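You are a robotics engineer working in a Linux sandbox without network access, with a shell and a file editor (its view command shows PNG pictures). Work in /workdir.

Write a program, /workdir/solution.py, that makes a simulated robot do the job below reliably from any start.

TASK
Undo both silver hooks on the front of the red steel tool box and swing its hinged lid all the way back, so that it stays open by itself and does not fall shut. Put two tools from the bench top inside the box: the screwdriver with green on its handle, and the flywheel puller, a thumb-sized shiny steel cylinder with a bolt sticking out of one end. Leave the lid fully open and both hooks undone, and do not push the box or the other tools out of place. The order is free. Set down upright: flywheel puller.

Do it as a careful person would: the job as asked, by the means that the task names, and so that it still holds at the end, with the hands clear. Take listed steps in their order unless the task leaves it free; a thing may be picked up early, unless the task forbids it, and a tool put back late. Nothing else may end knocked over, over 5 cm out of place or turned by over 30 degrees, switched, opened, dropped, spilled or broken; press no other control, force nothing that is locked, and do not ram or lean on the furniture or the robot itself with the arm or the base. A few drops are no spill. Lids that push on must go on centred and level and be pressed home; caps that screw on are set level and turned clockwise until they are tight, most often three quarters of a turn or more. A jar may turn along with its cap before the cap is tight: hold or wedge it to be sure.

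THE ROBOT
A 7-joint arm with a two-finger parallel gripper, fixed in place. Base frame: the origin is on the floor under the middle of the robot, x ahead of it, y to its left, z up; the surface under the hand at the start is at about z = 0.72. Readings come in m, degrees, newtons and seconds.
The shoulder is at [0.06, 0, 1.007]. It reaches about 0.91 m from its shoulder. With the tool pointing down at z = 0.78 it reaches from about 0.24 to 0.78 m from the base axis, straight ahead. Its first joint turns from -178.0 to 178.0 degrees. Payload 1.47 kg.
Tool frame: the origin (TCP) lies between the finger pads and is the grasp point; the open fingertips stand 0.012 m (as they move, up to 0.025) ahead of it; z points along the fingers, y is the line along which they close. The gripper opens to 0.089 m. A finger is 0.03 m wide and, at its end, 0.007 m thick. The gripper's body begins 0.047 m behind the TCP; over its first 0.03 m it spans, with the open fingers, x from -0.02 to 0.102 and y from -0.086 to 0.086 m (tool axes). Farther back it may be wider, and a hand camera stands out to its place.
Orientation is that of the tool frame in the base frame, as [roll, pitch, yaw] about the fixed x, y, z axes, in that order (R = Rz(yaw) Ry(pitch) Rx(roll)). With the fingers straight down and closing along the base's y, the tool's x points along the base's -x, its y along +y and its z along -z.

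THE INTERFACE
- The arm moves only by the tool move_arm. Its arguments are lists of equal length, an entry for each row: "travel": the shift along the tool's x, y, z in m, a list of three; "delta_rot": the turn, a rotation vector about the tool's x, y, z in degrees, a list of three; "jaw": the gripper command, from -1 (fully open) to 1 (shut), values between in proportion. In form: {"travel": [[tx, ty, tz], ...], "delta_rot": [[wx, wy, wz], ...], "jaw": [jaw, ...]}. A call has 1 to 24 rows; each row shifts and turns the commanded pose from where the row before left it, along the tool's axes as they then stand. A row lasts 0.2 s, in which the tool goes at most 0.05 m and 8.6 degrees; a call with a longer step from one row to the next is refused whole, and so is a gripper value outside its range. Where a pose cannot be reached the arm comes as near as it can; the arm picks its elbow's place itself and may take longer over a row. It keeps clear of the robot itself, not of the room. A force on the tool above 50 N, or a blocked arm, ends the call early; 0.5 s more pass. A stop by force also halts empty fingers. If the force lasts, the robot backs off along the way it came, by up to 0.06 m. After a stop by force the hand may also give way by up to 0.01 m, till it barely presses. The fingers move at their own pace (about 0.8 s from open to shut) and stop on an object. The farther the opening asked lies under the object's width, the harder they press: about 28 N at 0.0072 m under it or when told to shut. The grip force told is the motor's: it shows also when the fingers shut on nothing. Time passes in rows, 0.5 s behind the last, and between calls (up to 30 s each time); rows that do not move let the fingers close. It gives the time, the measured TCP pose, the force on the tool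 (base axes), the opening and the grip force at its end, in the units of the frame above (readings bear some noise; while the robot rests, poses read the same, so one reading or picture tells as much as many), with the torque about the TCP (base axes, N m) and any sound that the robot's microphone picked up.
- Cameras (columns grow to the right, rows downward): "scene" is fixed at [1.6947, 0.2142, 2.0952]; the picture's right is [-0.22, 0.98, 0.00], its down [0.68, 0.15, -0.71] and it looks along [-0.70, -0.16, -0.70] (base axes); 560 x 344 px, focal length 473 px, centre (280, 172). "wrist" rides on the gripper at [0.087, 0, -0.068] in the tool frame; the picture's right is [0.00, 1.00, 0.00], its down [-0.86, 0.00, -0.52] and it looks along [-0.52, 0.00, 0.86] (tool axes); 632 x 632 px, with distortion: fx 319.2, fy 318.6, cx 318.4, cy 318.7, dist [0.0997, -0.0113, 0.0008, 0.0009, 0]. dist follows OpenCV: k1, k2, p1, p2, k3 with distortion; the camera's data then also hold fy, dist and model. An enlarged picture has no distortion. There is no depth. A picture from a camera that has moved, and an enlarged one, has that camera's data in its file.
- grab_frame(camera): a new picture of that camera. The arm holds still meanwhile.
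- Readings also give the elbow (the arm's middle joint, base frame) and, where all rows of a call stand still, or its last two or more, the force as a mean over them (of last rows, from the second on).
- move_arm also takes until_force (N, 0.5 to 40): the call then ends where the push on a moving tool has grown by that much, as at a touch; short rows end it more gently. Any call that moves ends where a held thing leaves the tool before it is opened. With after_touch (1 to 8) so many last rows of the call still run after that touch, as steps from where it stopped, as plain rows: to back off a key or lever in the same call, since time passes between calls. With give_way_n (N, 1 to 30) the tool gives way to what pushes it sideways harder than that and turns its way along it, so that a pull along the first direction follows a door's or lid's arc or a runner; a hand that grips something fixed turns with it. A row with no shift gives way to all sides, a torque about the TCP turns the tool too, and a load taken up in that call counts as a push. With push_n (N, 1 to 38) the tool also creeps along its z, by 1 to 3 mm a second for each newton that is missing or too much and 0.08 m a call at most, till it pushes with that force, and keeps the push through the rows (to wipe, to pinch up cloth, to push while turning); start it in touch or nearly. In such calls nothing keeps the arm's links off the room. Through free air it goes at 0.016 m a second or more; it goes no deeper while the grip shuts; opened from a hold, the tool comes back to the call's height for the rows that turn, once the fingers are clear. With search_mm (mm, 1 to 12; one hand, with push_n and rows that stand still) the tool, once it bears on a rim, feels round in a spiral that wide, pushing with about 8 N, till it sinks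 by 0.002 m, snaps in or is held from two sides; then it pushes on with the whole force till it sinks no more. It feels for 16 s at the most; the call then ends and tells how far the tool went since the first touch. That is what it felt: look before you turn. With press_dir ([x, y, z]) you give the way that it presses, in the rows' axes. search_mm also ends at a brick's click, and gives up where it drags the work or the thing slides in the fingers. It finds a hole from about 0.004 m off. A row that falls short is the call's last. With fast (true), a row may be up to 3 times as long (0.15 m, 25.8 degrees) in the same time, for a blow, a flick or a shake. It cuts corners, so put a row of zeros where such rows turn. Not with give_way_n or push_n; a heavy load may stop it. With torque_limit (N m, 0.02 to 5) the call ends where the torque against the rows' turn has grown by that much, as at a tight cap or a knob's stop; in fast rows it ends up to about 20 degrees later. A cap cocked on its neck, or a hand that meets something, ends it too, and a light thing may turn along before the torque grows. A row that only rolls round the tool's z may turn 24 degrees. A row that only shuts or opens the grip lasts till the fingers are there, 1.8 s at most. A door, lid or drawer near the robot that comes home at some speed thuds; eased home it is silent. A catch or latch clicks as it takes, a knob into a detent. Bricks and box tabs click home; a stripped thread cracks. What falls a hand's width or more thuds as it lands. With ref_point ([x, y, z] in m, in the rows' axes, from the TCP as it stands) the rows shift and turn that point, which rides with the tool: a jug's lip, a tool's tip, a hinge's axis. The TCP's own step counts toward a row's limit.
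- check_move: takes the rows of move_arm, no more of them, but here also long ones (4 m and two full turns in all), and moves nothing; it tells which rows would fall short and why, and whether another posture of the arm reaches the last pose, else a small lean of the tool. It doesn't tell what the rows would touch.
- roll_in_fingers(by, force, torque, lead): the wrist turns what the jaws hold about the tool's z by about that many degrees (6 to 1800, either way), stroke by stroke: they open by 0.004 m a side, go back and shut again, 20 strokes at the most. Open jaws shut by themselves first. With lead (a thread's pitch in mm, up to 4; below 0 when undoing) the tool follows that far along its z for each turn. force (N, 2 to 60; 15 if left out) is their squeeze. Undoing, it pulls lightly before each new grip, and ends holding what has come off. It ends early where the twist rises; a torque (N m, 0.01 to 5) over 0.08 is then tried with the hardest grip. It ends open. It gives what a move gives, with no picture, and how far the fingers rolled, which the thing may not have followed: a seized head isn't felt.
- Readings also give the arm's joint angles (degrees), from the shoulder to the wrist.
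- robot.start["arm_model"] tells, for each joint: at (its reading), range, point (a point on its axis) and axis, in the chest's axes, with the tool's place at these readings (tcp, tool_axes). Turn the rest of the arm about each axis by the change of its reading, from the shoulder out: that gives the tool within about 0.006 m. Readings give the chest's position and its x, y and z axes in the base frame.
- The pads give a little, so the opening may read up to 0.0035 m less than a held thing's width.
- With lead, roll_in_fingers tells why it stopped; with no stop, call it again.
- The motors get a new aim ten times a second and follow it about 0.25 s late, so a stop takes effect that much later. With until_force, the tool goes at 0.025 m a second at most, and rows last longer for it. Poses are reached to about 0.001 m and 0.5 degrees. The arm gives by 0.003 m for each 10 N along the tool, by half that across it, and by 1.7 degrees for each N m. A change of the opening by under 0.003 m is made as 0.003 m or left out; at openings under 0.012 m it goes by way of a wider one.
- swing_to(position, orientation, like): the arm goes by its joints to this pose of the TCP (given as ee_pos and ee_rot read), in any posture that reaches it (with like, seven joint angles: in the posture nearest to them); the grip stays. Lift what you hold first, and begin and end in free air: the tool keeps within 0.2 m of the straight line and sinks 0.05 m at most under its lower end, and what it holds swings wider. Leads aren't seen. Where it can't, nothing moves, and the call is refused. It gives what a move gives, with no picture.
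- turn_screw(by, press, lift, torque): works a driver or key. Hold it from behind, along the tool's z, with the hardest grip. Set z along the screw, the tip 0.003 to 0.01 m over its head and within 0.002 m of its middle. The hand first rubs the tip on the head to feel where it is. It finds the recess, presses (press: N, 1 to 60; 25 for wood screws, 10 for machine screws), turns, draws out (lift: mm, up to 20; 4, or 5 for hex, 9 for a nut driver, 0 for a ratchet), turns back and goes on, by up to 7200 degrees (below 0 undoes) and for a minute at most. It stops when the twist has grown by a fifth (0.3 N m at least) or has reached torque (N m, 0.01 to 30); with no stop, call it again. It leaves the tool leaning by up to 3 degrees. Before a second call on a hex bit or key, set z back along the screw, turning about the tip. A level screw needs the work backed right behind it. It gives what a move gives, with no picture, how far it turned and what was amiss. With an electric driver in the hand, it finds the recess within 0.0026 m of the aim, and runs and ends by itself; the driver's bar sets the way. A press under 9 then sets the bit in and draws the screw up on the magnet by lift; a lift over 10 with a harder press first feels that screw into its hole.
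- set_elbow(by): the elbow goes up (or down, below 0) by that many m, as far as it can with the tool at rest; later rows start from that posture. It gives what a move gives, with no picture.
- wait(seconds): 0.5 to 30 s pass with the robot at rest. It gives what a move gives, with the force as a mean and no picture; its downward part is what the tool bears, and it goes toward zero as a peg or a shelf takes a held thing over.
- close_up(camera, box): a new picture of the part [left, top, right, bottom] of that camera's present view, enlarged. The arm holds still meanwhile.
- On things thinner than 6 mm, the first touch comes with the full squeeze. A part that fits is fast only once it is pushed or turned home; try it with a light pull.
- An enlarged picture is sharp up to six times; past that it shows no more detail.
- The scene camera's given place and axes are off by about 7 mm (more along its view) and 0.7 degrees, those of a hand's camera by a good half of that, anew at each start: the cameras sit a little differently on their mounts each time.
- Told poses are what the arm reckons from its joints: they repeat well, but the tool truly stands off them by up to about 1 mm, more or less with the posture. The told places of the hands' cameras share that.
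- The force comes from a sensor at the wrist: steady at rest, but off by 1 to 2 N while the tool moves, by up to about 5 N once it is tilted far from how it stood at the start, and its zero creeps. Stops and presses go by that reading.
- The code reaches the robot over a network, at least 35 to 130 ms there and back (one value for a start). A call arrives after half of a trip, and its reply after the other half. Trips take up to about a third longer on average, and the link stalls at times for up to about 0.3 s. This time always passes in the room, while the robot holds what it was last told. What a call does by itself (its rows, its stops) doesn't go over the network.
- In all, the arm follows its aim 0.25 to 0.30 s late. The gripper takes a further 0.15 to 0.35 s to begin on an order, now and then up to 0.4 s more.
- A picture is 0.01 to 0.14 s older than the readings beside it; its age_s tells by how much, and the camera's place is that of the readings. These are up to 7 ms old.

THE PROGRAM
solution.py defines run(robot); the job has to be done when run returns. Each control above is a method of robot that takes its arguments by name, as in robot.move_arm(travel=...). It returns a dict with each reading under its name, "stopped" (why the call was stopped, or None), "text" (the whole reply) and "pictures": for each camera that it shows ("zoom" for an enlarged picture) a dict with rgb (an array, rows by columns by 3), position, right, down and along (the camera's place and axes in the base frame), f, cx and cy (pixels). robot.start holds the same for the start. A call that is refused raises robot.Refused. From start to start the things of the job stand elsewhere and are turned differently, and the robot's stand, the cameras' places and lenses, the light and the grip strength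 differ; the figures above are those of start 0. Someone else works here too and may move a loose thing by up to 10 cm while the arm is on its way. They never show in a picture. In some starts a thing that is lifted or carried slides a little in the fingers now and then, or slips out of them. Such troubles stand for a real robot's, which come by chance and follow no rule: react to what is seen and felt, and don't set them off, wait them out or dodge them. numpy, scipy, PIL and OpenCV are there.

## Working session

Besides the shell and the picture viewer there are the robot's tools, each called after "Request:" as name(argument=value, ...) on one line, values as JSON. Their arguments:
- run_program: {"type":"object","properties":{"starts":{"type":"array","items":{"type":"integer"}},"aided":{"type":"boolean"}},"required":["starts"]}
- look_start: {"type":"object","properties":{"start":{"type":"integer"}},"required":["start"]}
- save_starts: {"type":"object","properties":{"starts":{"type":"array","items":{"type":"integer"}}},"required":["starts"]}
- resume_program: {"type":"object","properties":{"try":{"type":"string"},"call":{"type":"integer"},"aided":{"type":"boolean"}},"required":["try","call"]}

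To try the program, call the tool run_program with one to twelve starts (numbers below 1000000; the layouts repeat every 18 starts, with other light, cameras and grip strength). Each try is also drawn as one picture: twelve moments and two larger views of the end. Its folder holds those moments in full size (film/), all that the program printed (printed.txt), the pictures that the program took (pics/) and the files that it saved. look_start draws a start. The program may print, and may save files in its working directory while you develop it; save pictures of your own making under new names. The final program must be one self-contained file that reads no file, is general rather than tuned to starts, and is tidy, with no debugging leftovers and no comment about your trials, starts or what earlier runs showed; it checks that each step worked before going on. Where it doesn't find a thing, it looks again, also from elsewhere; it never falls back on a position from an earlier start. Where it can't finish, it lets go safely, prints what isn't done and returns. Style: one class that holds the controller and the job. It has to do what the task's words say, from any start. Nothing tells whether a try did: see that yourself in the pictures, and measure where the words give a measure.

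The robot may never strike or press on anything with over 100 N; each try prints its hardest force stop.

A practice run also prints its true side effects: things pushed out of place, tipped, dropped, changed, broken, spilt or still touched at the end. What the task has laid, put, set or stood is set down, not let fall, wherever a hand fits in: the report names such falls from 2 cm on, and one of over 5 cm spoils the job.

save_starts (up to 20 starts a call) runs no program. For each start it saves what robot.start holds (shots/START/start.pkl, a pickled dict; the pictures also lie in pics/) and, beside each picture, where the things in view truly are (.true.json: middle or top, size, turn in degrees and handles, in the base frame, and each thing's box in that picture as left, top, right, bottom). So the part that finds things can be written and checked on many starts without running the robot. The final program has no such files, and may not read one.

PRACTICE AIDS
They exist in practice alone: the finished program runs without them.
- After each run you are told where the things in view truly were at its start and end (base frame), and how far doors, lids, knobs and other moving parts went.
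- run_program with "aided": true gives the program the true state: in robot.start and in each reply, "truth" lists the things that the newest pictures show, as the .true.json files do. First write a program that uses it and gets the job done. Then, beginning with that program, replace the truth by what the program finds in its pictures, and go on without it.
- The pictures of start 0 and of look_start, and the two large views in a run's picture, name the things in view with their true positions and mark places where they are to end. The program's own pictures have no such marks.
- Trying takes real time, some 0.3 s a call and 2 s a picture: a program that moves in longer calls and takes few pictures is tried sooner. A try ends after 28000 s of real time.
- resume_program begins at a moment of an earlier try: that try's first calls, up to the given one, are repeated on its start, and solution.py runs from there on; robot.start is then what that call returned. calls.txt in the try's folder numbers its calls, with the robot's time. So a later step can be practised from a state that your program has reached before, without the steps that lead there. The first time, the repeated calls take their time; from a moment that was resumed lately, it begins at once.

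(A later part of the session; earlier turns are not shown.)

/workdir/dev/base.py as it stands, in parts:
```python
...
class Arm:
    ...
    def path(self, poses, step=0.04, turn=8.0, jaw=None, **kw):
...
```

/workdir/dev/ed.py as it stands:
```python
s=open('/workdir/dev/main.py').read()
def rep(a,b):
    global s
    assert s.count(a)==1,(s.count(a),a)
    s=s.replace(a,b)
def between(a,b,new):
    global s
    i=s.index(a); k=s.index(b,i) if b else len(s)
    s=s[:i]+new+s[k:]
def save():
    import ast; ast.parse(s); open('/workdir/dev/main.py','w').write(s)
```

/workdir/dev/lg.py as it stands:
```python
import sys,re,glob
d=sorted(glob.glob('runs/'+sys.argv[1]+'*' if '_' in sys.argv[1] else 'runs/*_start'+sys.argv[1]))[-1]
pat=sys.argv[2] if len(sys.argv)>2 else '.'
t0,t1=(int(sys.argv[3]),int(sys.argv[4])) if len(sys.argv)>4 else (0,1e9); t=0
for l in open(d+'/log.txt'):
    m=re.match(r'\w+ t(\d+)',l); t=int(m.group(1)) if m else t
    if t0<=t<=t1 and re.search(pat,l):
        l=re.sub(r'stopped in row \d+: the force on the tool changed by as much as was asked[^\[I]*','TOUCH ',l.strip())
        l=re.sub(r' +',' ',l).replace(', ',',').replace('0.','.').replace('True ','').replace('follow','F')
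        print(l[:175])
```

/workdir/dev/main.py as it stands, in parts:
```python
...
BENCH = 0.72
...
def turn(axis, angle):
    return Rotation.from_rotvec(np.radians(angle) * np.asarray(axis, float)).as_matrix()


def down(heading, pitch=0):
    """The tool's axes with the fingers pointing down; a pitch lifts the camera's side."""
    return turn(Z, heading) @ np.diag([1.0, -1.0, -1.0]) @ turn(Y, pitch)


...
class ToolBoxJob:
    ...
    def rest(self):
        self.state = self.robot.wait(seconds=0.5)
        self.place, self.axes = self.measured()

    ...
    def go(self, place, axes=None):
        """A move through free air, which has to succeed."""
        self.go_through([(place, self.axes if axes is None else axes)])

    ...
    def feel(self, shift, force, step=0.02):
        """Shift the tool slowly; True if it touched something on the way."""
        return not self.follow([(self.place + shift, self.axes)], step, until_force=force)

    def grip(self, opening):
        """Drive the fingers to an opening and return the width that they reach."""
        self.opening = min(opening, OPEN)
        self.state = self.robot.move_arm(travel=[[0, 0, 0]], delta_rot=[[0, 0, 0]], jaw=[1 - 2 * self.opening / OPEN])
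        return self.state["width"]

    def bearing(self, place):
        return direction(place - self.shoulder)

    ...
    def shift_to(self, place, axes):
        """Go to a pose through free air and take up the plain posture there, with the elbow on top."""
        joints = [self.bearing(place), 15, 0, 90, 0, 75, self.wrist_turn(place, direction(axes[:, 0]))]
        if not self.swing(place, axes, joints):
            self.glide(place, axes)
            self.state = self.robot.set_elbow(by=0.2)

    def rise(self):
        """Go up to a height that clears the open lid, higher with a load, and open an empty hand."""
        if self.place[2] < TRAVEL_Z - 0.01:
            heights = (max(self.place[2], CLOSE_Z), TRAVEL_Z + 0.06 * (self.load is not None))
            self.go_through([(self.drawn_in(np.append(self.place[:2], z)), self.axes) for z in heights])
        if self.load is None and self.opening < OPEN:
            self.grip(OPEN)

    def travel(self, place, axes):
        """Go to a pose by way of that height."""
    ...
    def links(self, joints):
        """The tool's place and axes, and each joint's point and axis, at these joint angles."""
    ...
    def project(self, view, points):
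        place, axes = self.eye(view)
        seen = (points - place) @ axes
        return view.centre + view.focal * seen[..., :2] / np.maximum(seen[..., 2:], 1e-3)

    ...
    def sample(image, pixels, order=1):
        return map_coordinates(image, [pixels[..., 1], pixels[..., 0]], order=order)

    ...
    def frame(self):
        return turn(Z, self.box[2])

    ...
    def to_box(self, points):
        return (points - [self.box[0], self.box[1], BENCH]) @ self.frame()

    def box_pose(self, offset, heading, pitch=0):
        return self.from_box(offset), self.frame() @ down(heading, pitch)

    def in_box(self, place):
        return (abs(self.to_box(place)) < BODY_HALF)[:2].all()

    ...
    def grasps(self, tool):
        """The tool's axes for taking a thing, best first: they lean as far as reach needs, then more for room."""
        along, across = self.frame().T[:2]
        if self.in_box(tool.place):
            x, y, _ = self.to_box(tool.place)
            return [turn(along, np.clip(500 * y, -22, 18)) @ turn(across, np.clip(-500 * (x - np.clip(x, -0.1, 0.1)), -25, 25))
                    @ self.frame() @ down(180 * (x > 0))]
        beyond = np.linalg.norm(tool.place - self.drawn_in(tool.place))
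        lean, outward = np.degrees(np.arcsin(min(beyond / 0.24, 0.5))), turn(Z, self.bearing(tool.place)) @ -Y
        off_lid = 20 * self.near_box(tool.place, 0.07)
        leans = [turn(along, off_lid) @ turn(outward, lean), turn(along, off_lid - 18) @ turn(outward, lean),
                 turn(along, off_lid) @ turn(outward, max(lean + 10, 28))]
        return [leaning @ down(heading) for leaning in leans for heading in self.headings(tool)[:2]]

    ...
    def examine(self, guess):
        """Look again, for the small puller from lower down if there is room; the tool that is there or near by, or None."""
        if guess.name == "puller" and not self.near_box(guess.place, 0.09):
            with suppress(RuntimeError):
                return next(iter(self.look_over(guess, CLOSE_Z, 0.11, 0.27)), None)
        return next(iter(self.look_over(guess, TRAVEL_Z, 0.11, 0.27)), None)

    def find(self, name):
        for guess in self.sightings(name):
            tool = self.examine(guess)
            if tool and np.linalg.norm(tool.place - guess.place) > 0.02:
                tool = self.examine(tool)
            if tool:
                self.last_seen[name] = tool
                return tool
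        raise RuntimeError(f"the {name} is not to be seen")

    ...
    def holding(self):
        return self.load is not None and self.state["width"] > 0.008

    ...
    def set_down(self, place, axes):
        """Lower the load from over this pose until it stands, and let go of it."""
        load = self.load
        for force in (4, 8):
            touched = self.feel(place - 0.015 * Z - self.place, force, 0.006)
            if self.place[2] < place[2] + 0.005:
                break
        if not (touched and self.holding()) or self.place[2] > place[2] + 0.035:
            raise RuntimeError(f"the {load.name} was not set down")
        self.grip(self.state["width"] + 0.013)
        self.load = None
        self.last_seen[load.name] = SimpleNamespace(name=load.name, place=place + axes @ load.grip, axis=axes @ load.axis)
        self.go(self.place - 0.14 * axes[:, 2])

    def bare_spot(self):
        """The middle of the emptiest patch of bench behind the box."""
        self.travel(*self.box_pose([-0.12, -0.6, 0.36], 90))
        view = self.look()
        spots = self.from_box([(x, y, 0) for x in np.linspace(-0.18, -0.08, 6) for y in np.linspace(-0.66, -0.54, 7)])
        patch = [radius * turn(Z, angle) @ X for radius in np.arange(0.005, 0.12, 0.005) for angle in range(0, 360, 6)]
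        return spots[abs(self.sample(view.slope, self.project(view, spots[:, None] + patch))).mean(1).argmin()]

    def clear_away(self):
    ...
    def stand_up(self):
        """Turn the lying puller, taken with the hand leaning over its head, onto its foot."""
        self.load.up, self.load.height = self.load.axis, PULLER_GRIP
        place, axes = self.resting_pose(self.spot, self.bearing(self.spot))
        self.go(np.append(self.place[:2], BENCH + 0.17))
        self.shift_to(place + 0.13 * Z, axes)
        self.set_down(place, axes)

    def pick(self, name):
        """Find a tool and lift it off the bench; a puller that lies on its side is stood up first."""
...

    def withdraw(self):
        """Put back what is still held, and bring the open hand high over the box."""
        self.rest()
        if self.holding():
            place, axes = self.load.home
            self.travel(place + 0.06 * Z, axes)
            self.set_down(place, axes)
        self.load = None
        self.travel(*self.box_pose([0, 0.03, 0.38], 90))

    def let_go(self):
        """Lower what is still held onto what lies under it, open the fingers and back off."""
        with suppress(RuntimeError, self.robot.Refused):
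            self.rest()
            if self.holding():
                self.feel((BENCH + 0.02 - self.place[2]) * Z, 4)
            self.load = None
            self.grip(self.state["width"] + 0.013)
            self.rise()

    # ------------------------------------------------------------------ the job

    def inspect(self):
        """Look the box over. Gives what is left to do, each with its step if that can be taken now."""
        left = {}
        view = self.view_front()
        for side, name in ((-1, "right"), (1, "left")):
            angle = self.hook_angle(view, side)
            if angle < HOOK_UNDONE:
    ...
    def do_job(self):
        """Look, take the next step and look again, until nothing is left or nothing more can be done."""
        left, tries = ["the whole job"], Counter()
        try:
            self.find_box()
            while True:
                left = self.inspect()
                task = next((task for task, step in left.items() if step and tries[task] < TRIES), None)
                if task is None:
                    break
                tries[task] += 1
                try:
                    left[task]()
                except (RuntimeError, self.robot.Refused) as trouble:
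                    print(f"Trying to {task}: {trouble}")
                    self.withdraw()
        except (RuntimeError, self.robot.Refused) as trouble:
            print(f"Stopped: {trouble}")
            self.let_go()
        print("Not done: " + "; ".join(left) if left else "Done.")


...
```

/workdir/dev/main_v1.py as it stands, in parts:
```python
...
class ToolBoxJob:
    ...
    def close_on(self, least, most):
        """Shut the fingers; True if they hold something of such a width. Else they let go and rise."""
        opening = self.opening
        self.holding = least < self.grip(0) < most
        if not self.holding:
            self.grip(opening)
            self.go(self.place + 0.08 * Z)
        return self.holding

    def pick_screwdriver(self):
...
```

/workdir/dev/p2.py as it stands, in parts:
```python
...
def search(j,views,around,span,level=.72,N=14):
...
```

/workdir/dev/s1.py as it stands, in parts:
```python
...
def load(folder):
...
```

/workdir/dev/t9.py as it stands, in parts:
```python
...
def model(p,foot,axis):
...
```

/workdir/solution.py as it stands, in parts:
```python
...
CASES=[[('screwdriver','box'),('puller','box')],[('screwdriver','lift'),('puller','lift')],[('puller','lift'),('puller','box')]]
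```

View /tmp/m.png

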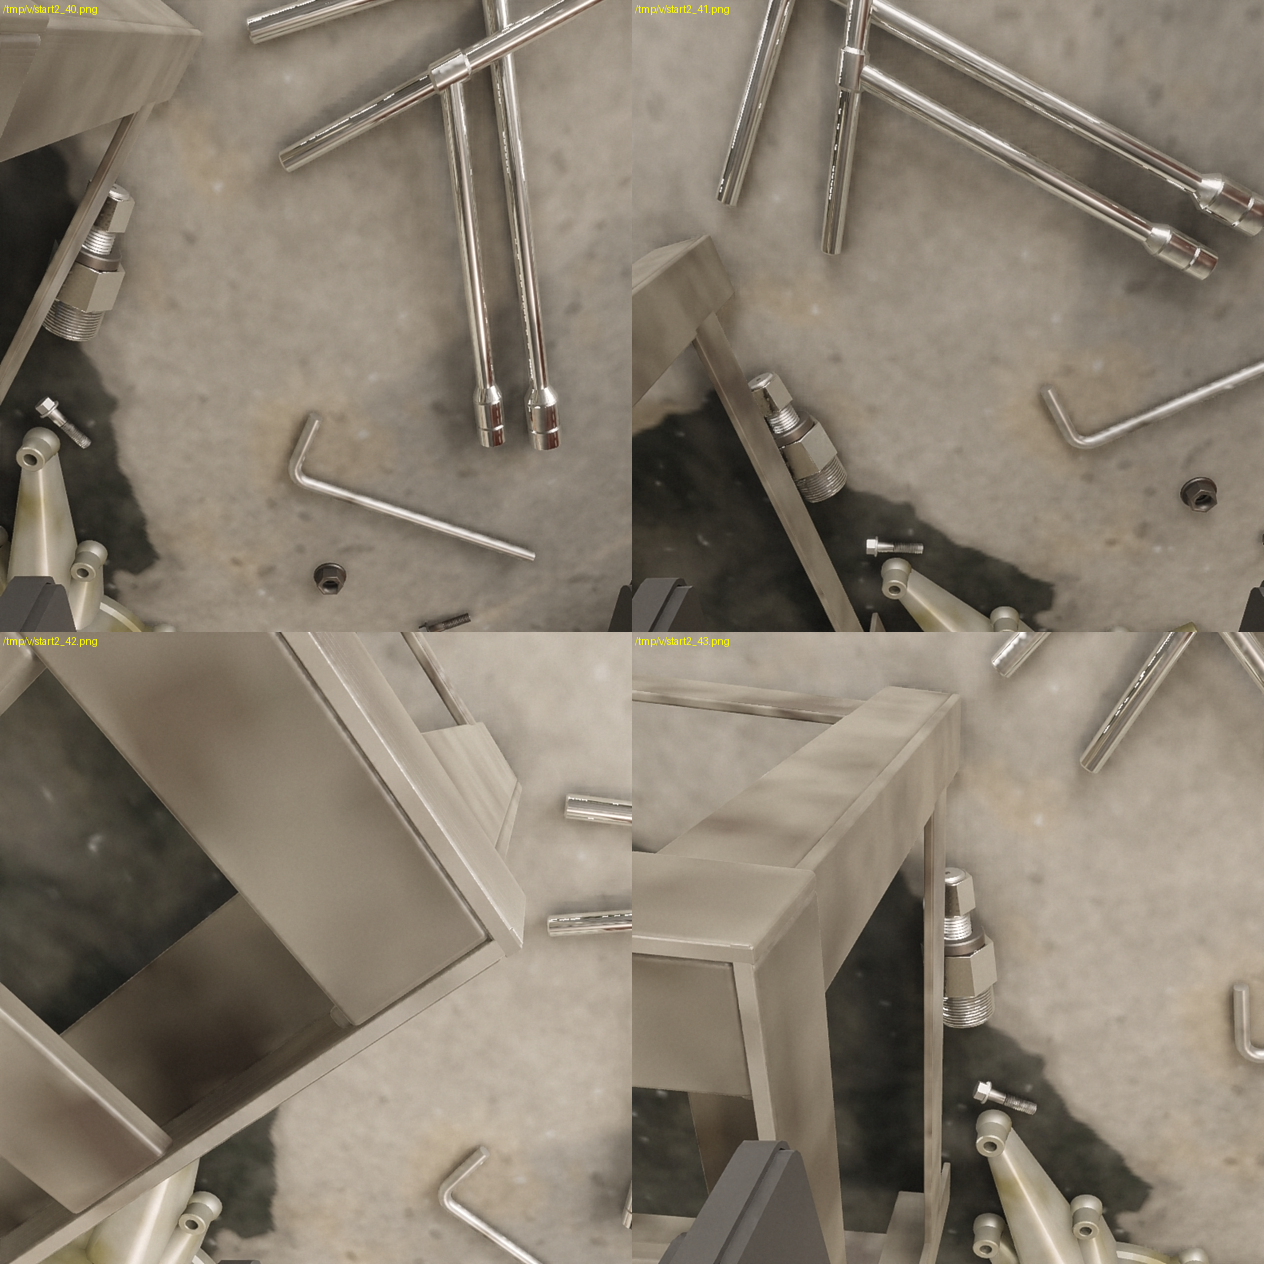

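```bash
cd /workdir && echo "refused swings:"; grep -h '^swing t[0-9]* False' runs/01[4-9]_*/log.txt runs/02*/log.txt | sed 's/.*\[\([a-z_<]*\)\]$/\1/' | sort | uniq -c | sort -rn | head; cat > /tmp/e.py <<'EOF'
exec(open('/workdir/dev/ed.py').read())
rep('''            return [turn(along, np.clip(500 * y, -22, 18)) @ turn(across, np.clip(-500 * (x - np.clip(x, -0.1, 0.1)), -25, 25))
                    @ self.frame() @ down(180 * (x > 0))]
''','''            off_walls = turn(along, np.clip(500 * y, -22, 18)) @ turn(across, np.clip(700 * (np.clip(x, -0.1, 0.05) - x), -35, 25))
            return [off_walls @ self.frame() @ down(0)]
''')
rep('''                tool = self.examine(tool)
''','''                tool = self.examine(tool) or tool
''')
rep('''        self.go(self.place - 0.14 * axes[:, 2])

    def bare_spot''','''        self.go(self.place + 0.08 * Z)

    def bare_spot''')
rep('''        """The middle of the emptiest patch of bench behind the box."""''','''        """The middle of the emptiest patch of bench behind the box, at a handy distance."""''')
rep('''        return spots[abs(self.sample(view.slope, self.project(view, spots[:, None] + patch))).mean(1).argmin()]
''','''        clutter = abs(self.sample(view.slope, self.project(view, spots[:, None] + patch))).mean(1)
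        return spots[np.argmin(clutter + 0.05 * abs(np.linalg.norm((spots - self.shoulder)[:, :2], axis=1) - 0.58))]
''')
rep('''        self.go(np.append(self.place[:2], BENCH + 0.17))
        self.shift_to(place + 0.13 * Z, axes)
        self.set_down(place, axes)
''','''        self.go(np.append(self.place[:2], BENCH + 0.17))
        self.shift_to(place + 0.16 * Z, down(self.bearing(self.spot)))
        self.go(place + 0.13 * Z, axes)
        self.set_down(place, axes)
''')
between('''    def withdraw(self):''','''    # ------------------------------------------------------------------ the job''','''    def withdraw(self):
        """Put back what is still held, and bring the open hand high over the box."""
        self.rest()
        if self.holding():
            with suppress(RuntimeError):
                place, axes = self.load.home
                self.travel(place + 0.06 * Z, axes)
                self.set_down(place, axes)
        if self.load:
            self.let_go()
        self.travel(*self.box_pose([0, 0.03, 0.38], 90))

    def let_go(self):
        """Lower what is still held onto what lies under it, open the fingers and back off."""
        self.rest()
        if self.holding():
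            self.feel((BENCH + 0.02 - self.place[2]) * Z, 4)
        self.load = None
        self.grip(self.state["width"] + 0.013)
        self.rise()

''')
rep('''            print(f"Stopped: {trouble}")
            self.let_go()
''','''            print(f"Stopped: {trouble}")
            with suppress(RuntimeError, self.robot.Refused):
                self.let_go()
''')
save()
EOF
python3 /tmp/e.py
cat > dev/e9.py <<'EOF'


# ---- development: lose the load at a chosen moment, to exercise the recovery
def run(robot):
    j=ToolBoxJob(robot)
    seed=int(abs(robot.start['pictures']['wrist']['rgb'].sum())); rng=np.random.default_rng(seed)
    case=CASES[seed%len(CASES)]
    print('case',case); todo=list(case)
    def lose():
        j.grip(j.state['width']+.03); j.go(j.place+.06*Z); j.grip(0); raise RuntimeError('lost')
    sd=j.set_down; nl=j.take
    def set_down(place,axes):
        key=(j.load.name,'box')
        if key in todo and j.in_box(place):
            todo.remove(key)
            j.go(place+.12*Z, turn(Z,rng.uniform(-15,15))@(axes if j.load.name=='screwdriver' else turn([0,1,0],-14)@axes))
            lose()
        sd(place,axes)
    def take(tool,axes,wary):
        r=nl(tool,axes,wary)
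        key=(tool.name,'lift')
        if r and key in todo:
            todo.remove(key); j.go(j.place-.03*Z, turn([0,1,0],-15)@j.axes); lose()
        return r
    j.set_down=set_down; j.take=take
    j.do_job()
EOF
(cat dev/main.py dev/dbg.py dev/e9.py; echo "CASES=[[('screwdriver','box'),('puller','box')],[('puller','lift'),('screwdriver','box')],[('puller','box')]]") > solution.py
```

```text
refused swings:
      6 shift_to<travel<_scatter
      3 shift_to<travel<clear_away<pick
      2 shift_to<travel<withdraw
      2 shift_to<stand_up<pick<put_in_box<do_job
      1 shift_to<travel<clear_away<pick<put_in_box<do_job
      1 shift_to<travel<bare_spot<clear_away<pick
      1 shift_to<stand_up<pick
```

Request:
run_program(starts=[3,14,17,12,5], aided=true)

```text
start 3: the program ran to its end; ended at 838 s after 469 calls; force stops 0; side effects: puller was dropped, not set down; screwdriver was dropped, not set down; flywheel puller was let fall 10 cm into its place; flat screwdriver was let fall 10 cm into its place; picture: runs/022_start3/film.png
truly, at the start (base frame, m): left tool box hook middle [0.667, 0.25, 0.833], turned to 0.0 degrees (shut 0.0, open 90.0); right tool box hook middle [0.433, 0.25, 0.833], turned to 0.0 degrees (shut 0.0, open 90.0); tool box lid middle [0.55, 0.162, 0.856], turned to -0.0 degrees (shut 0.0, open 100.0); flywheel puller middle [0.675, -0.205, 0.74], turned 180.0 degrees; flat screwdriver middle [0.401, -0.534, 0.731], turned -108.0 degrees
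truly, at the end (base frame, m): left tool box hook middle [0.699, 0.251, 0.788], turned to 90.0 degrees (shut 0.0, open 90.0); right tool box hook middle [0.402, 0.25, 0.788], turned to 90.0 degrees (shut 0.0, open 90.0); tool box lid middle [0.551, 0.036, 0.909], turned to 100.0 degrees (shut 0.0, open 100.0); flywheel puller middle [0.438, 0.162, 0.743], turned 44.0 degrees; steel tool box top [0.551, 0.16, 0.722], turned -180.0 degrees; flat screwdriver middle [0.584, 0.153, 0.734], turned -165.0 degrees; puller bolt middle [0.438, 0.162, 0.782], turned to 0.2 degrees (shut 0.0, open 1440.0); puller spindle middle [0.438, 0.162, 0.759], slid to 0.0 (shut 0.0, open 0.006); steel tool box middle [0.551, 0.16, 0.775], turned -180.0 degrees
truly, parts that move: left tool box hook turns from 0 (shut) to 90 (open) degrees: 0 at the start, 0 to 90 on the way, 90 at the end; right tool box hook turns from 0 (shut) to 90 (open) degrees: 0 at the start, 0 to 90 on the way, 90 at the end; tool box lid turns from 0 (shut) to 100 (open) degrees: -0 at the start, -0 to 100 on the way, 100 at the end; puller bolt turns from 0 (shut) to 1440 (open) degrees: 0 at the start, 0 to 0.3 on the way, 0.2 at the end; puller spindle slides from 0 (shut) to 6 (open) mm: 0 at the start, 0 to 0 on the way, 0 at the end; breather hose tip turns from -70 (shut) to 70 (open) degrees: -0 at the start, -0 to -0 on the way, -0 at the end; stator lead root turns from -70 (shut) to 70 (open) degrees: 0 at the start, 0 to 0 on the way, 0 at the end
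case [('screwdriver', 'box'), ('puller', 'box')]
Trying to put the screwdriver into the box: lost
Trying to put the screwdriver into the box: the fingers get no hold of the screwdriver
Trying to put the screwdriver into the box: the fingers get no hold of the screwdriver
Trying to put the screwdriver into the box: the fingers get no hold of the screwdriver
Trying to put the screwdriver into the box: the fingers get no hold of the screwdriver
Trying to put the puller into the box: lost
Not done: put the screwdriver into the box

start 14: the program ran to its end; ended at 944 s after 504 calls; force stops 0; side effects: puller was dropped, not set down; screwdriver was dropped, not set down; flywheel puller was let fall 7 cm into its place; flat screwdriver was let fall 10 cm into its place; picture: runs/022_start14/film.png
truly, at the start (base frame, m): left tool box hook middle [0.667, 0.2, 0.833], turned to 0.0 degrees (shut 0.0, open 90.0); right tool box hook middle [0.433, 0.2, 0.833], turned to 0.0 degrees (shut 0.0, open 90.0); tool box lid middle [0.55, 0.112, 0.856], turned to -0.0 degrees (shut 0.0, open 100.0); flywheel puller middle [0.675, -0.255, 0.74], turned 180.0 degrees; flat screwdriver middle [0.312, -0.427, 0.731], turned 85.0 degrees; pliers middle [0.432, -0.117, 0.728], turned 70.0 degrees
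truly, at the end (base frame, m): left tool box hook middle [0.698, 0.2, 0.788], turned to 90.0 degrees (shut 0.0, open 90.0); right tool box hook middle [0.401, 0.199, 0.788], turned to 90.0 degrees (shut 0.0, open 90.0); tool box lid middle [0.55, -0.015, 0.909], turned to 100.0 degrees (shut 0.0, open 100.0); flywheel puller middle [0.443, 0.11, 0.743], turned -136.0 degrees; steel tool box top [0.55, 0.109, 0.722], turned -180.0 degrees; flat screwdriver middle [0.619, 0.106, 0.734], turned -3.0 degrees; puller bolt middle [0.443, 0.11, 0.782], turned to 0.2 degrees (shut 0.0, open 1440.0); puller spindle middle [0.443, 0.11, 0.759], slid to 0.0 (shut 0.0, open 0.006); steel tool box middle [0.55, 0.109, 0.775], turned -180.0 degrees
truly, parts that move: left tool box hook turns from 0 (shut) to 90 (open) degrees: 0 at the start, 0 to 90 on the way, 90 at the end; right tool box hook turns from 0 (shut) to 90 (open) degrees: 0 at the start, 0 to 90 on the way, 90 at the end; tool box lid turns from 0 (shut) to 100 (open) degrees: -0 at the start, -0 to 100 on the way, 100 at the end; puller bolt turns from 0 (shut) to 1440 (open) degrees: 0 at the start, 0 to 0.2 on the way, 0.2 at the end; puller spindle slides from 0 (shut) to 6 (open) mm: 0 at the start, 0 to 0 on the way, 0 at the end
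case [('screwdriver', 'box'), ('puller', 'box')]
Trying to put the screwdriver into the box: lost
Trying to put the puller into the box: lost
Trying to put the puller into the box: stopped in row 2: the held thing left the tool; the commanded pose is now the measured one
Done.

start 17: the program ran to its end; ended at 680 s after 401 calls; force stops 0; side effects: puller tipped; puller was dropped, not set down; screwdriver was dropped, not set down; flywheel puller was let fall 12 cm into its place; flat screwdriver was let fall 12 cm into its place; picture: runs/022_start17/film.png
truly, at the start (base frame, m): left tool box hook middle [0.667, 0.3, 0.833], turned to 0.0 degrees (shut 0.0, open 90.0); right tool box hook middle [0.433, 0.3, 0.833], turned to 0.0 degrees (shut 0.0, open 90.0); tool box lid middle [0.55, 0.212, 0.856], turned to -0.0 degrees (shut 0.0, open 100.0); flywheel puller middle [0.675, -0.155, 0.74], turned 180.0 degrees; flat screwdriver middle [0.509, -0.447, 0.731], turned -36.0 degrees; pliers middle [0.432, -0.017, 0.728], turned 70.0 degrees; small ring spanner middle [0.467, -0.049, 0.724], turned 67.0 degrees; long ring spanner middle [0.482, -0.077, 0.724], turned 66.0 degrees
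truly, at the end (base frame, m): left tool box hook middle [0.698, 0.3, 0.788], turned to 90.0 degrees (shut 0.0, open 90.0); right tool box hook middle [0.401, 0.3, 0.788], turned to 90.0 degrees (shut 0.0, open 90.0); tool box lid middle [0.55, 0.086, 0.909], turned to 100.0 degrees (shut 0.0, open 100.0); flywheel puller middle [0.514, 0.225, 0.737], turned 91.0 degrees; steel tool box top [0.55, 0.21, 0.722], turned -180.0 degrees; flat screwdriver middle [0.611, 0.176, 0.728], turned 22.0 degrees; steel tool box middle [0.55, 0.21, 0.775], turned -180.0 degrees; puller spindle middle [0.529, 0.225, 0.737], slid to 0.0 (shut 0.0, open 0.006); puller bolt middle [0.552, 0.225, 0.737], turned to 0.1 degrees (shut 0.0, open 1440.0); pliers middle [0.432, -0.017, 0.728], turned 70.0 degrees; small ring spanner middle [0.467, -0.049, 0.724], turned 67.0 degrees; long ring spanner middle [0.482, -0.077, 0.724], turned 66.0 degrees
truly, parts that move: left tool box hook turns from 0 (shut) to 90 (open) degrees: 0 at the start, 0 to 90 on the way, 90 at the end; right tool box hook turns from 0 (shut) to 90 (open) degrees: 0 at the start, 0 to 90 on the way, 90 at the end; tool box lid turns from 0 (shut) to 100 (open) degrees: -0 at the start, -0 to 100 on the way, 100 at the end; puller bolt turns from 0 (shut) to 1440 (open) degrees: 0 at the start, 0 to 0.1 on the way, 0.1 at the end; puller spindle slides from 0 (shut) to 6 (open) mm: 0 at the start, 0 to 0 on the way, 0 at the end; breather hose tip turns from -70 (shut) to 70 (open) degrees: -0 at the start, -0 to -0 on the way, -0 at the end; stator lead root turns from -70 (shut) to 70 (open) degrees: 0 at the start, 0 to 0 on the way, 0 at the end
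case [('screwdriver', 'box'), ('puller', 'box')]
Trying to put the screwdriver into the box: lost
Trying to put the screwdriver into the box: the fingers get no hold of the screwdriver
Trying to put the screwdriver into the box: the fingers get no hold of the screwdriver
Trying to put the screwdriver into the box: the fingers get no hold of the screwdriver
Trying to put the screwdriver into the box: the fingers get no hold of the screwdriver
Trying to put the puller into the box: lost
Trying to put the puller into the box: the fingers get no hold of the puller
Trying to put the puller into the box: the fingers get no hold of the puller
Trying to put the puller into the box: the fingers get no hold of the puller
Trying to put the puller into the box: the fingers get no hold of the puller
Not done: put the screwdriver into the box; put the puller into the box

start 12: the program ran to its end; ended at 568 s after 303 calls; force stops 0; side effects: screwdriver was dropped, not set down; flat screwdriver was let fall 12 cm into its place; picture: runs/022_start12/film.png
truly, at the start (base frame, m): left tool box hook middle [0.717, 0.2, 0.833], turned to 0.0 degrees (shut 0.0, open 90.0); right tool box hook middle [0.483, 0.2, 0.833], turned to 0.0 degrees (shut 0.0, open 90.0); tool box lid middle [0.6, 0.112, 0.856], turned to -0.0 degrees (shut 0.0, open 100.0); flywheel puller middle [0.725, -0.255, 0.74], turned 180.0 degrees; flat screwdriver middle [0.385, -0.437, 0.731], turned -94.0 degrees
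truly, at the end (base frame, m): left tool box hook middle [0.747, 0.201, 0.788], turned to 90.0 degrees (shut 0.0, open 90.0); right tool box hook middle [0.45, 0.2, 0.788], turned to 90.0 degrees (shut 0.0, open 90.0); tool box lid middle [0.599, -0.014, 0.909], turned to 100.0 degrees (shut 0.0, open 100.0); flywheel puller middle [0.489, 0.109, 0.743], turned 103.0 degrees; steel tool box top [0.599, 0.11, 0.722], turned -180.0 degrees; flat screwdriver middle [0.634, 0.112, 0.734], turned 178.0 degrees; puller bolt middle [0.489, 0.109, 0.782], turned to 0.0 degrees (shut 0.0, open 1440.0); puller spindle middle [0.489, 0.109, 0.759], slid to 0.0 (shut 0.0, open 0.006); steel tool box middle [0.599, 0.11, 0.775], turned -180.0 degrees
truly, parts that move: left tool box hook turns from 0 (shut) to 90 (open) degrees: 0 at the start, 0 to 90 on the way, 90 at the end; right tool box hook turns from 0 (shut) to 90 (open) degrees: 0 at the start, 0 to 90 on the way, 90 at the end; tool box lid turns from 0 (shut) to 100 (open) degrees: -0 at the start, -0 to 100 on the way, 100 at the end; puller bolt turns from 0 (shut) to 1440 (open) degrees: 0 at the start, 0 to 0 on the way, 0 at the end; puller spindle slides from 0 (shut) to 6 (open) mm: 0 at the start, 0 to 0 on the way, 0 at the end; breather hose tip turns from -70 (shut) to 70 (open) degrees: -0 at the start, -0 to -0 on the way, -0 at the end
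case [('puller', 'lift'), ('screwdriver', 'box')]
Trying to put the screwdriver into the box: lost
Trying to put the puller into the box: lost
Done.

start 5: the program ran to its end; ended at 556 s after 300 calls; force stops 0; side effects: screwdriver was dropped, not set down; flat screwdriver was let fall 9 cm into its place; picture: runs/022_start5/film.png
truly, at the start (base frame, m): left tool box hook middle [0.667, 0.3, 0.833], turned to 0.0 degrees (shut 0.0, open 90.0); right tool box hook middle [0.433, 0.3, 0.833], turned to 0.0 degrees (shut 0.0, open 90.0); tool box lid middle [0.55, 0.212, 0.856], turned to -0.0 degrees (shut 0.0, open 100.0); flywheel puller middle [0.675, -0.155, 0.74], turned 180.0 degrees; flat screwdriver middle [0.4, -0.363, 0.731], turned -142.0 degrees; pliers middle [0.432, -0.017, 0.728], turned 70.0 degrees; small ring spanner middle [0.467, -0.049, 0.724], turned 67.0 degrees; long ring spanner middle [0.482, -0.077, 0.724], turned 66.0 degrees
truly, at the end (base frame, m): left tool box hook middle [0.699, 0.3, 0.788], turned to 90.0 degrees (shut 0.0, open 90.0); right tool box hook middle [0.401, 0.3, 0.788], turned to 90.0 degrees (shut 0.0, open 90.0); tool box lid middle [0.55, 0.086, 0.909], turned to 100.0 degrees (shut 0.0, open 100.0); flywheel puller middle [0.439, 0.21, 0.743], turned -72.0 degrees; steel tool box top [0.55, 0.21, 0.722], turned -180.0 degrees; flat screwdriver middle [0.619, 0.212, 0.734], turned 3.0 degrees; puller bolt middle [0.439, 0.21, 0.782], turned to 0.0 degrees (shut 0.0, open 1440.0); puller spindle middle [0.439, 0.21, 0.759], slid to 0.0 (shut 0.0, open 0.006); steel tool box middle [0.55, 0.21, 0.775], turned -180.0 degrees; pliers middle [0.432, -0.017, 0.728], turned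 70.0 degrees; small ring spanner middle [0.467, -0.049, 0.724], turned 67.0 degrees; long ring spanner middle [0.482, -0.077, 0.724], turned 66.0 degrees
truly, parts that move: left tool box hook turns from 0 (shut) to 90 (open) degrees: 0 at the start, 0 to 90 on the way, 90 at the end; right tool box hook turns from 0 (shut) to 90 (open) degrees: 0 at the start, 0 to 90 on the way, 90 at the end; tool box lid turns from 0 (shut) to 100 (open) degrees: -0 at the start, -0 to 100 on the way, 100 at the end; puller bolt turns from 0 (shut) to 1440 (open) degrees: 0 at the start, 0 to 0 on the way, 0 at the end; puller spindle slides from 0 (shut) to 6 (open) mm: 0 at the start, 0 to 0 on the way, 0 at the end; breather hose tip turns from -70 (shut) to 70 (open) degrees: -0 at the start, -0 to -0 on the way, -0 at the end; stator lead root turns from -70 (shut) to 70 (open) degrees: 0 at the start, 0 to 0 on the way, 0 at the end
case [('puller', 'lift'), ('screwdriver', 'box')]
Trying to put the screwdriver into the box: lost
Trying to put the puller into the box: lost
Done.
```

```bash
cd /workdir; n=$(grep -n 'held thing left' runs/022_start14/log.txt | head -1 | cut -d: -f1); sed -n "$((n-14)),$((n+10))p" runs/022_start14/log.txt | cut -c1-260; echo; echo "== 17"; python3 dev/lg.py 022_start17 'take|see_p' 440 540 | cut -c1-210 | head -36
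```

```text
VIEW 66 ('flyw', [0.422, 0.087, 0.737], -110.0, 90) ('flat', [0.619, 0.107, 0.734], -4.0, 0)
see_puller [0.4176 0.0897 0.7347] ax[-0.94  0.34  0.  ] s0.40; [0.4134 0.0579 0.7338] ax[0.24 0.97 0.  ] s0.14; [examine<find<pick<put_in_box]
swing t650 False p[0.403 0.096 1.08 ] h160 q[26, -24, -8, 122, -3, 82, -141] f[0.2, -0.1, -0.3] w0.0885   [shift_to<travel<take<take<pick<put_in_box]
follow t656 True p[0.566 0.15  1.079] h-5 q[19, 50, -3, 22, -1, 132, 15] f[0.1, 0.0, 0.0] w0.0885   [glide<shift_to<travel<take<take]
follow t663 True p[0.514 0.127 0.953] h-5 q[20, 21, -4, 90, -2, 93, 16] f[0.4, -0.1, -0.2] w0.0483   [take<take<pick<put_in_box<do_job]
follow t670 True p[0.461 0.104 0.825] h-5 q[20, 20, -4, 115, -2, 70, 17] f[0.1, -0.3, -0.1] w0.0483   [take<take<pick<put_in_box<do_job]
VIEW 67 ('flyw', [0.422, 0.087, 0.737], -110.0, 90) ('flat', [0.619, 0.107, 0.734], -4.0, 0)
see_puller [0.4125 0.0885 0.7335] ax[-0.94  0.34  0.  ] s0.47; [0.4407 0.072  0.7338] ax[ 0.77 -0.64  0.01] s0.19; [still_there<take<take<pick<put_in_box]
follow t672 True p[0.452 0.104 0.824] h-5 q[20, 19, -4, 116, -2, 70, 19] f[-0.1, -0.1, -0.1] w0.0483   [go<take<take<pick<put_in_box]
follow t675 True p[0.423 0.094 0.756] h-5 q[20, 23, -4, 124, -2, 58, 20] f[1.0, 2.8, 1.4] w0.0479   INHAND [ 7.  3. 19.] yaw -110.0 tilt 90 [feel<reach_round<take<take<pick<put_in_box]
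grip t677 0.0353 p[0.422 0.092 0.756] h-5 q[20, 22, -4, 125, -2, 58, 19] f[0.1, 0.0, -0.2] w0.0353   INHAND [ 9.  2. 17.] yaw -109.0 tilt 90 [close_on<take<take<pick<put_in_box<do_job]
grip t678 0.0407 p[0.422 0.093 0.756] h-5 q[20, 22, -4, 125, -2, 58, 19] f[-0.1, -0.1, -0.1] w0.0407   INHAND [ 9.  1. 18.] yaw -108.0 tilt 90 [close_on<take<take<pick<put_in_box<do_job]
follow t679 True p[0.425 0.093 0.762] h-5 q[20, 22, -4, 124, -2, 59, 19] f[0.0, -0.1, -0.2] w0.0407   INHAND [ 8.  1. 24.] yaw -108.0 tilt 90 [go<close_on<take<take<pick]
grip t680 0.027 p[0.427 0.094 0.766] h-5 q[20, 22, -4, 124, -2, 59, 19] f[0.0, 0.5, 9.0] w0.027   INHAND [ 9.  0. 28.] yaw -103.0 tilt 90 [close_on<take<take<pick<put_in_box<do_job]
follow t681 False p[0.451 0.104 0.823] h-5 q[20, 19, -4, 116, -2, 70, 19] f[-0.4, -0.3, -0.6] w0.0  stopped in row 2: the held thing left the tool; the commanded pose is now the measured one [take<take<pick<put_in_box<do_job]
grip t684 0.0129 p[0.451 0.104 0.823] h-5 q[20, 19, -4, 116, -2, 70, 19] f[0.1, -0.1, -0.2] w0.0129   [let_go<withdraw<do_job]
follow t687 True p[0.451 0.104 1.08 ] h-5 q[19, 8, -3, 88, -2, 110, 18] f[0.1, 0.0, -0.6] w0.0129   [rise<let_go<withdraw<do_job]
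grip t688 0.0885 p[0.451 0.104 1.08 ] h-5 q[19, 8, -3, 87, -2, 110, 18] f[0.0, -0.2, -0.4] w0.0885   [rise<let_go<withdraw<do_job]
swing t691 True p[0.552 0.14  1.1  ] h90 q[14, 7, 2, 87, 0, 86, -74] f[0.0, -0.4, -0.7] w0.0885   [shift_to<travel<withdraw<do_job]
follow t692 True p[0.551 0.25  0.96 ] h90 q[26, 23, 7, 88, -16, 78, -52] f[0.2, -0.1, -0.4] w0.0885   [go<view_box<view_front<inspect<do_job]
VIEW 68 ('flyw', [0.425, 0.089, 0.737], -98.0, 90) ('flat', [0.619, 0.107, 0.734], -4.0, 0)
fit_box [  0.551    0.1092   0.0171 101.0584] [ 2.3 -0.4  1.1 -0.3 -0.1  0.2]
hook_angle 87
hook_angle 84
follow t696 True p[0.601 0.091 1.08 ] h130 q[4, 15, 6, 80, -1, 86, -120] f[0.3, 0.1, -0.2] w0.0885   [go<inspect<do_job]

== 17
see_puller [.5215 .227 .7365] ax[1. . .02] s.35; [.5209 .1946 .7464] ax[ . 1. -.07] s.19; [inspect<do_job]
see_puller [.5215 .227 .7365] ax[1. . .] s.43; [.6085 .1553 .732 ] ax[ .52 -.85 .02] s.11; [examine<find<pick<put_in_box]
swing t489 p[.521 .178 1.08 ] h-0 q[16,1,2,98,8,78,16] f[-.3,-.3,-.3] w.0886 [shift_to<travel<take<take<pick<put_in_box]
F t495 p[.521 .195 .955] h-0 q[17,4,3,114,9,59,16] f[-.1,-.5,.0] w.0483 [take<take<pick<put_in_box<do_job]
F t500 p[.521 .214 .831] h-0 q[18,16,4,122,10,40,15] f[-.2,-.2,-.1] w.0483 [take<take<pick<put_in_box<do_job]
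see_puller [.5221 .2258 .7365] ax[1. . .] s.65; [still_there<take<take<pick<put_in_box]
F t503 p[.523 .213 .827] h-0 q[18,17,5,122,10,39,14] f[-.2,-.2,-.2] w.0483 [go<take<take<pick<put_in_box]
F t506 False p[.532 .225 .79 ] h0 q[21,22,3,121,13,32,13] f[-.1,-.2,-.3] w.0483 stopped in row 4: the arm was blocked (forearm on something outside); the commanded pose is now
F t508 p[.522 .176 1.079] h-0 q[17,1,0,98,8,78,16] f[.1,-.2,-.5] w.0483 [take<take<pick<put_in_box<do_job]
see_puller [.5215 .227 .7362] ax[1. .02 . ] s.43; [.5377 .1235 .7341] ax[-.08 -1. -.06] s.11; [examine<find<pick<put_in_box]
swing t523 p[.521 .178 1.08 ] h-0 q[14,1,4,98,8,78,16] f[-.2,-.4,-.1] w.0886 [shift_to<travel<take<take<pick<put_in_box]
F t528 p[.521 .196 .955] h-0 q[15,5,5,114,9,59,16] f[-.1,-.3,-.2] w.0483 [take<take<pick<put_in_box<do_job]
F t534 p[.522 .213 .832] h-0 q[21,16,2,122,11,40,14] f[.0,-.4,-.3] w.0483 [take<take<pick<put_in_box<do_job]
see_puller [.5209 .2261 .735 ] ax[ 1. -. -.02] s.64; [still_there<take<take<pick<put_in_box]
F t536 p[.521 .212 .826] h-1 q[21,16,2,122,11,39,15] f[-.1,-.4,-.2] w.0483 [go<take<take<pick<put_in_box]
F t539 False p[.521 .223 .778] h-1 q[21,23,3,122,13,32,14] f[-.6,.0,-1.1] w.0483 stopped in row 4: the arm was blocked; the commanded pose is now the measured one INHAND [-7. 
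```

```bash
cd /workdir && cat dev/ds.py | head -40; grep -h 'lead_elbow' runs/020_*/log.txt | cut -c1-95 | awk '{print $2,$4,$5,$6,$7,$8,$9,$10,$11,$12,$13,$14,$15}' | head -60
```

```text
import pickle,glob,cv2,numpy as np,importlib.util,sys,re
from types import SimpleNamespace
def mod(path='/workdir/dev/main.py'):
    sp=importlib.util.spec_from_file_location('m',path); m=importlib.util.module_from_spec(sp); sp.loader.exec_module(m); return m
def recs(folder):
    fs=sorted(glob.glob(f'/workdir/runs/{folder}/v*_*.pkl'),key=lambda f:int(f.split('_')[-1][:-4]))
    for f in fs:
        r=pickle.load(open(f,'rb')); r['n']=int(f.split('_')[-1][:-4])
        if r['pic']['rgb'].ndim<3: r['pic']['rgb']=cv2.imdecode(r['pic']['rgb'],1)
        yield r
def tp(r):
    T={t['name']:t for t in r['truth']}
    if 'flywheel puller' in T:
        t=T['flywheel puller']; c=np.array(t['centre'])
        if t['tilt']<10: a=np.array([0,0,1.])
        elif 'puller bolt' in T: a=np.array(T['puller bolt']['centre'])-c; a/=np.linalg.norm(a)
        else: return None
        return c-0.0203*a,a
def job(m,r):
    j=m.ToolBoxJob.__new__(m.ToolBoxJob); j.mount=r['mount']; j.box=r['box']; j.cast=r['cast']; j.inside={}; return j
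if __name__=='__main__':
    for f in sys.argv[1:]:
        for r in recs(f):
            t=tp(r)
            print(f,r['n'],r['pic']['rgb'].shape[:2],'f%.0f'%r['pic']['f'],r['tag'],r['who'][:32],t and (t[0].round(3).tolist(),t[1].round(2).tolist()))
t158 p[0.656 0.111 0.88 ] h0 q[26, 32, -20, 90, 12, 60, 3]
t159 p[0.656 0.111 0.88 ] h1 q[40, 36, -38, 89, 24, 62, -4]
t185 p[0.578 0.16 0.881] h-0 q[31, 19, -15, 108, 6, 54, 13] f[0.2,
t186 p[0.578 0.16 0.881] h-0 q[43, 21, -29, 107, 12, 55, 9] f[-0.1,
t188 p[0.578 0.16 0.881] h-0 q[55, 24, -42, 107, 20, 56, 4] f[0.0,
t189 p[0.578 0.16 0.88 ] h-0 q[70, 36, -64, 105, 36, 62, -6]
t159 p[0.576 0.11 0.881] h-0 q[27, 17, -16, 111, 6, 53, 8] f[0.1,
t161 p[0.576 0.11 0.88 ] h-0 q[38, 18, -29, 111, 11, 53, 5]
t162 p[0.575 0.111 0.88 ] h-0 q[52, 22, -43, 111, 18, 54, 0]
t263 p[0.439 0.11 0.891] h0 q[3, -8, 13, 139, 2, 49, 14] f[-0.4,
t264 p[0.439 0.11 0.891] h0 q[-11, -9, 27, 139, 5, 49, 12] f[-0.1,
t266 p[0.44 0.11 0.891] h0 q[-24, -11, 40, 139, 9, 49, 9] f[-0.2,
t267 p[0.439 0.11 0.891] h0 q[-35, -13, 50, 139, 13, 50, 6] f[0.1,
t268 p[0.439 0.11 0.891] h0 q[-47, -17, 61, 139, 19, 51, 1] f[0.0,
t197 p[0.608 0.161 0.881] h-1 q[31, 25, -17, 99, 8, 57, 12] f[0.0,
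t198 p[0.608 0.161 0.881] h-1 q[44, 28, -33, 99, 17, 58, 6] f[0.0,
t199 p[0.608 0.161 0.881] h-1 q[57, 34, -49, 98, 28, 62, -1] f[-0.3,
t157 p[0.577 0.11 0.88 ] h-0 q[29, 17, -19, 111, 7, 52, 8]
t158 p[0.578 0.11 0.88 ] h-0 q[42, 19, -33, 111, 12, 53, 3]
t159 p[0.577 0.109 0.88 ] h-0 q[54, 23, -47, 110, 21, 55, -2]
t256 p[0.439 0.11 0.89 ] h-0 q[4, -8, 12, 139, 2, 49, 15]
t257 p[0.439 0.11 0.89 ] h-0 q[-7, -9, 23, 139, 4, 49, 13]
t258 p[0.439 0.11 0.89 ] h-0 q[-19, -10, 34, 139, 7, 49, 11]
t260 p[0.439 0.11 0.89 ] h-0 q[-29, -11, 44, 139, 10, 50, 9]
t261 p[0.439 0.11 0.89 ] h-0 q[-43, -15, 58, 139, 16, 51, 4]
t145 p[0.578 0.211 0.88 ] h0 q[38, 23, -18, 103, 8, 55, 16]
t146 p[0.578 0.21 0.88 ] h0 q[51, 26, -34, 103, 16, 57, 11]
t147 p[0.578 0.211 0.88 ] h0 q[64, 31, -50, 102, 27, 59, 5]
t148 p[0.578 0.211 0.88 ] h0 q[78, 49, -74, 100, 50, 71, -9]
t147 p[0.576 0.212 0.88 ] h0 q[38, 23, -18, 103, 8, 55, 17]
t148 p[0.576 0.211 0.88 ] h0 q[51, 25, -33, 103, 16, 57, 11]
t150 p[0.576 0.211 0.88 ] h0 q[64, 31, -49, 102, 27, 60, 4]
t152 p[0.576 0.21 0.88 ] h0 q[78, 47, -73, 100, 48, 70, -8]
t187 p[0.606 0.159 0.881] h0 q[30, 25, -16, 100, 8, 57, 11] f[-0.1,
t188 p[0.606 0.159 0.881] h0 q[43, 28, -32, 99, 16, 59, 5] f[-0.1,
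t189 p[0.606 0.159 0.881] h0 q[56, 33, -49, 98, 28, 62, -2] f[0.0,
t283 p[0.439 0.159 0.891] h0 q[6, -6, 16, 136, 2, 49, 21] f[0.0,
t284 p[0.439 0.159 0.891] h0 q[-3, -6, 26, 136, 4, 49, 20] f[0.0,
t285 p[0.439 0.159 0.891] h0 q[-16, -7, 38, 136, 6, 49, 18] f[0.0,
t286 p[0.439 0.159 0.891] h0 q[-27, -8, 49, 136, 8, 50, 16] f[-0.2,
t287 p[0.439 0.159 0.891] h0 q[-38, -10, 60, 136, 12, 50, 13] f[0.0,
t288 p[0.439 0.159 0.891] h0 q[-51, -17, 72, 136, 21, 52, 6] f[-0.1,
```

```bash
cd /workdir && cat > /tmp/k.py <<'EOF'
import sys,pickle,glob,re; sys.path.insert(0,'/workdir/dev')
import numpy as np, ds
np.set_printoptions(precision=3,suppress=True,linewidth=200)
m=ds.mod()
st=pickle.load(open(sorted(glob.glob('/workdir/shots/*/start.pkl'))[0],'rb'))
j=m.ToolBoxJob.__new__(m.ToolBoxJob); j.model={k:np.array(v) for k,v in st['arm_model'].items()}; j.chest=np.array(st['chest position'])
print(j.model['range'].tolist())
for f in sorted(glob.glob('/workdir/runs/020_*/log.txt')):
    out=[]
    for l in open(f):
        if l.startswith('fit_box'): j.box=np.array(re.findall(r'-?\d+\.\d*',l)[:4],float)
        if 'feel<set_down' in l:
            q=np.array(eval(re.search(r'q(\[.*?\])',l).group(1)),float)
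            t,ax,p,ln=j.links(q)
            out.append((q.astype(int).tolist(),j.to_box(p[5]),ln[5],j.to_box(p[5]-.08*ln[5])[1]+.112,j.to_box(p[3])))
    for o in out: print(f[-17:-8],*o[:3],'room %.3f'%o[3],o[4])
EOF
python3 /tmp/k.py
```

```text
[[-175.0, 175.0], [-116.0, 118.0], [-175.0, 175.0], [-3.0, 181.0], [-175.0, 175.0], [-95.0, 178.0], [-175.0, 175.0]]
start2010 [35, 47, -30, 93, 29, 48, -8] [-0.019  0.009  0.275] [ 0.119  0.993 -0.006] room 0.042 [-0.322  0.011  0.454]
start2010 [12, 17, 2, 133, -1, 32, 15] [-0.175 -0.02   0.294] [-0.255  0.967  0.002] room 0.015 [-0.406 -0.078  0.552]
start2011 [62, 46, -50, 108, 48, 49, -13] [-0.047  0.02   0.282] [0.229 0.973 0.016] room 0.054 [-0.346  0.027  0.466]
start2011 [21, 13, 2, 141, -1, 26, 24] [-0.181 -0.029  0.287] [-0.404  0.915  0.   ] room 0.010 [-0.382 -0.117  0.561]
start2012 [43, 35, -32, 114, 30, 39, -8] [-0.05   0.011  0.278] [0.142 0.99  0.012] room 0.044 [-0.321  0.009  0.501]
start2012 [-42, 17, 55, 143, -30, 30, 38] [-0.169 -0.046  0.297] [-0.619  0.785 -0.013] room 0.003 [-0.376 -0.155  0.558]
start2012 [-41, 18, 54, 143, -31, 29, 38] [-0.169 -0.046  0.292] [-0.631  0.775 -0.006] room 0.004 [-0.371 -0.157  0.556]
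start2013 [51, 45, -40, 102, 38, 48, -7] [-0.018  0.008  0.279] [ 0.132  0.991 -0.002] room 0.041 [-0.315 -0.004  0.466]
start2013 [22, 13, 1, 141, 0, 26, 24] [-0.179 -0.033  0.287] [-0.39   0.921  0.004] room 0.006 [-0.38  -0.122  0.561]
start2014 [47, 37, -37, 113, 34, 41, -11] [-0.047  0.014  0.28 ] [0.19  0.982 0.006] room 0.047 [-0.324  0.021  0.496]
start2014 [-38, 17, 51, 143, -28, 29, 37] [-0.169 -0.044  0.291] [-0.597  0.802 -0.001] room 0.004 [-0.372 -0.151  0.558]
start2015 [72, 58, -61, 103, 60, 59, -14] [-0.047  0.014  0.276] [ 0.24   0.971 -0.004] room 0.048 [-0.366  0.024  0.421]
start2015 [28, 16, 1, 136, -1, 28, 30] [-0.175 -0.037  0.288] [-0.498  0.867 -0.003] room 0.006 [-0.375 -0.148  0.554]
start2016 [72, 57, -60, 103, 59, 58, -13] [-0.048  0.018  0.277] [0.222 0.975 0.   ] room 0.052 [-0.366  0.024  0.425]
start2016 [28, 16, 1, 136, 0, 28, 29] [-0.175 -0.036  0.288] [-0.484  0.875  0.005] room 0.006 [-0.375 -0.147  0.554]
start2017 [50, 45, -40, 101, 37, 48, -7] [-0.012  0.006  0.283] [ 0.13   0.992 -0.007] room 0.039 [-0.312  0.     0.466]
start2017 [-98, -23, 124, 139, 38, 33, -5] [-0.185  0.006  0.292] [0.084 0.996 0.015] room 0.039 [-0.426 -0.024  0.545]
```

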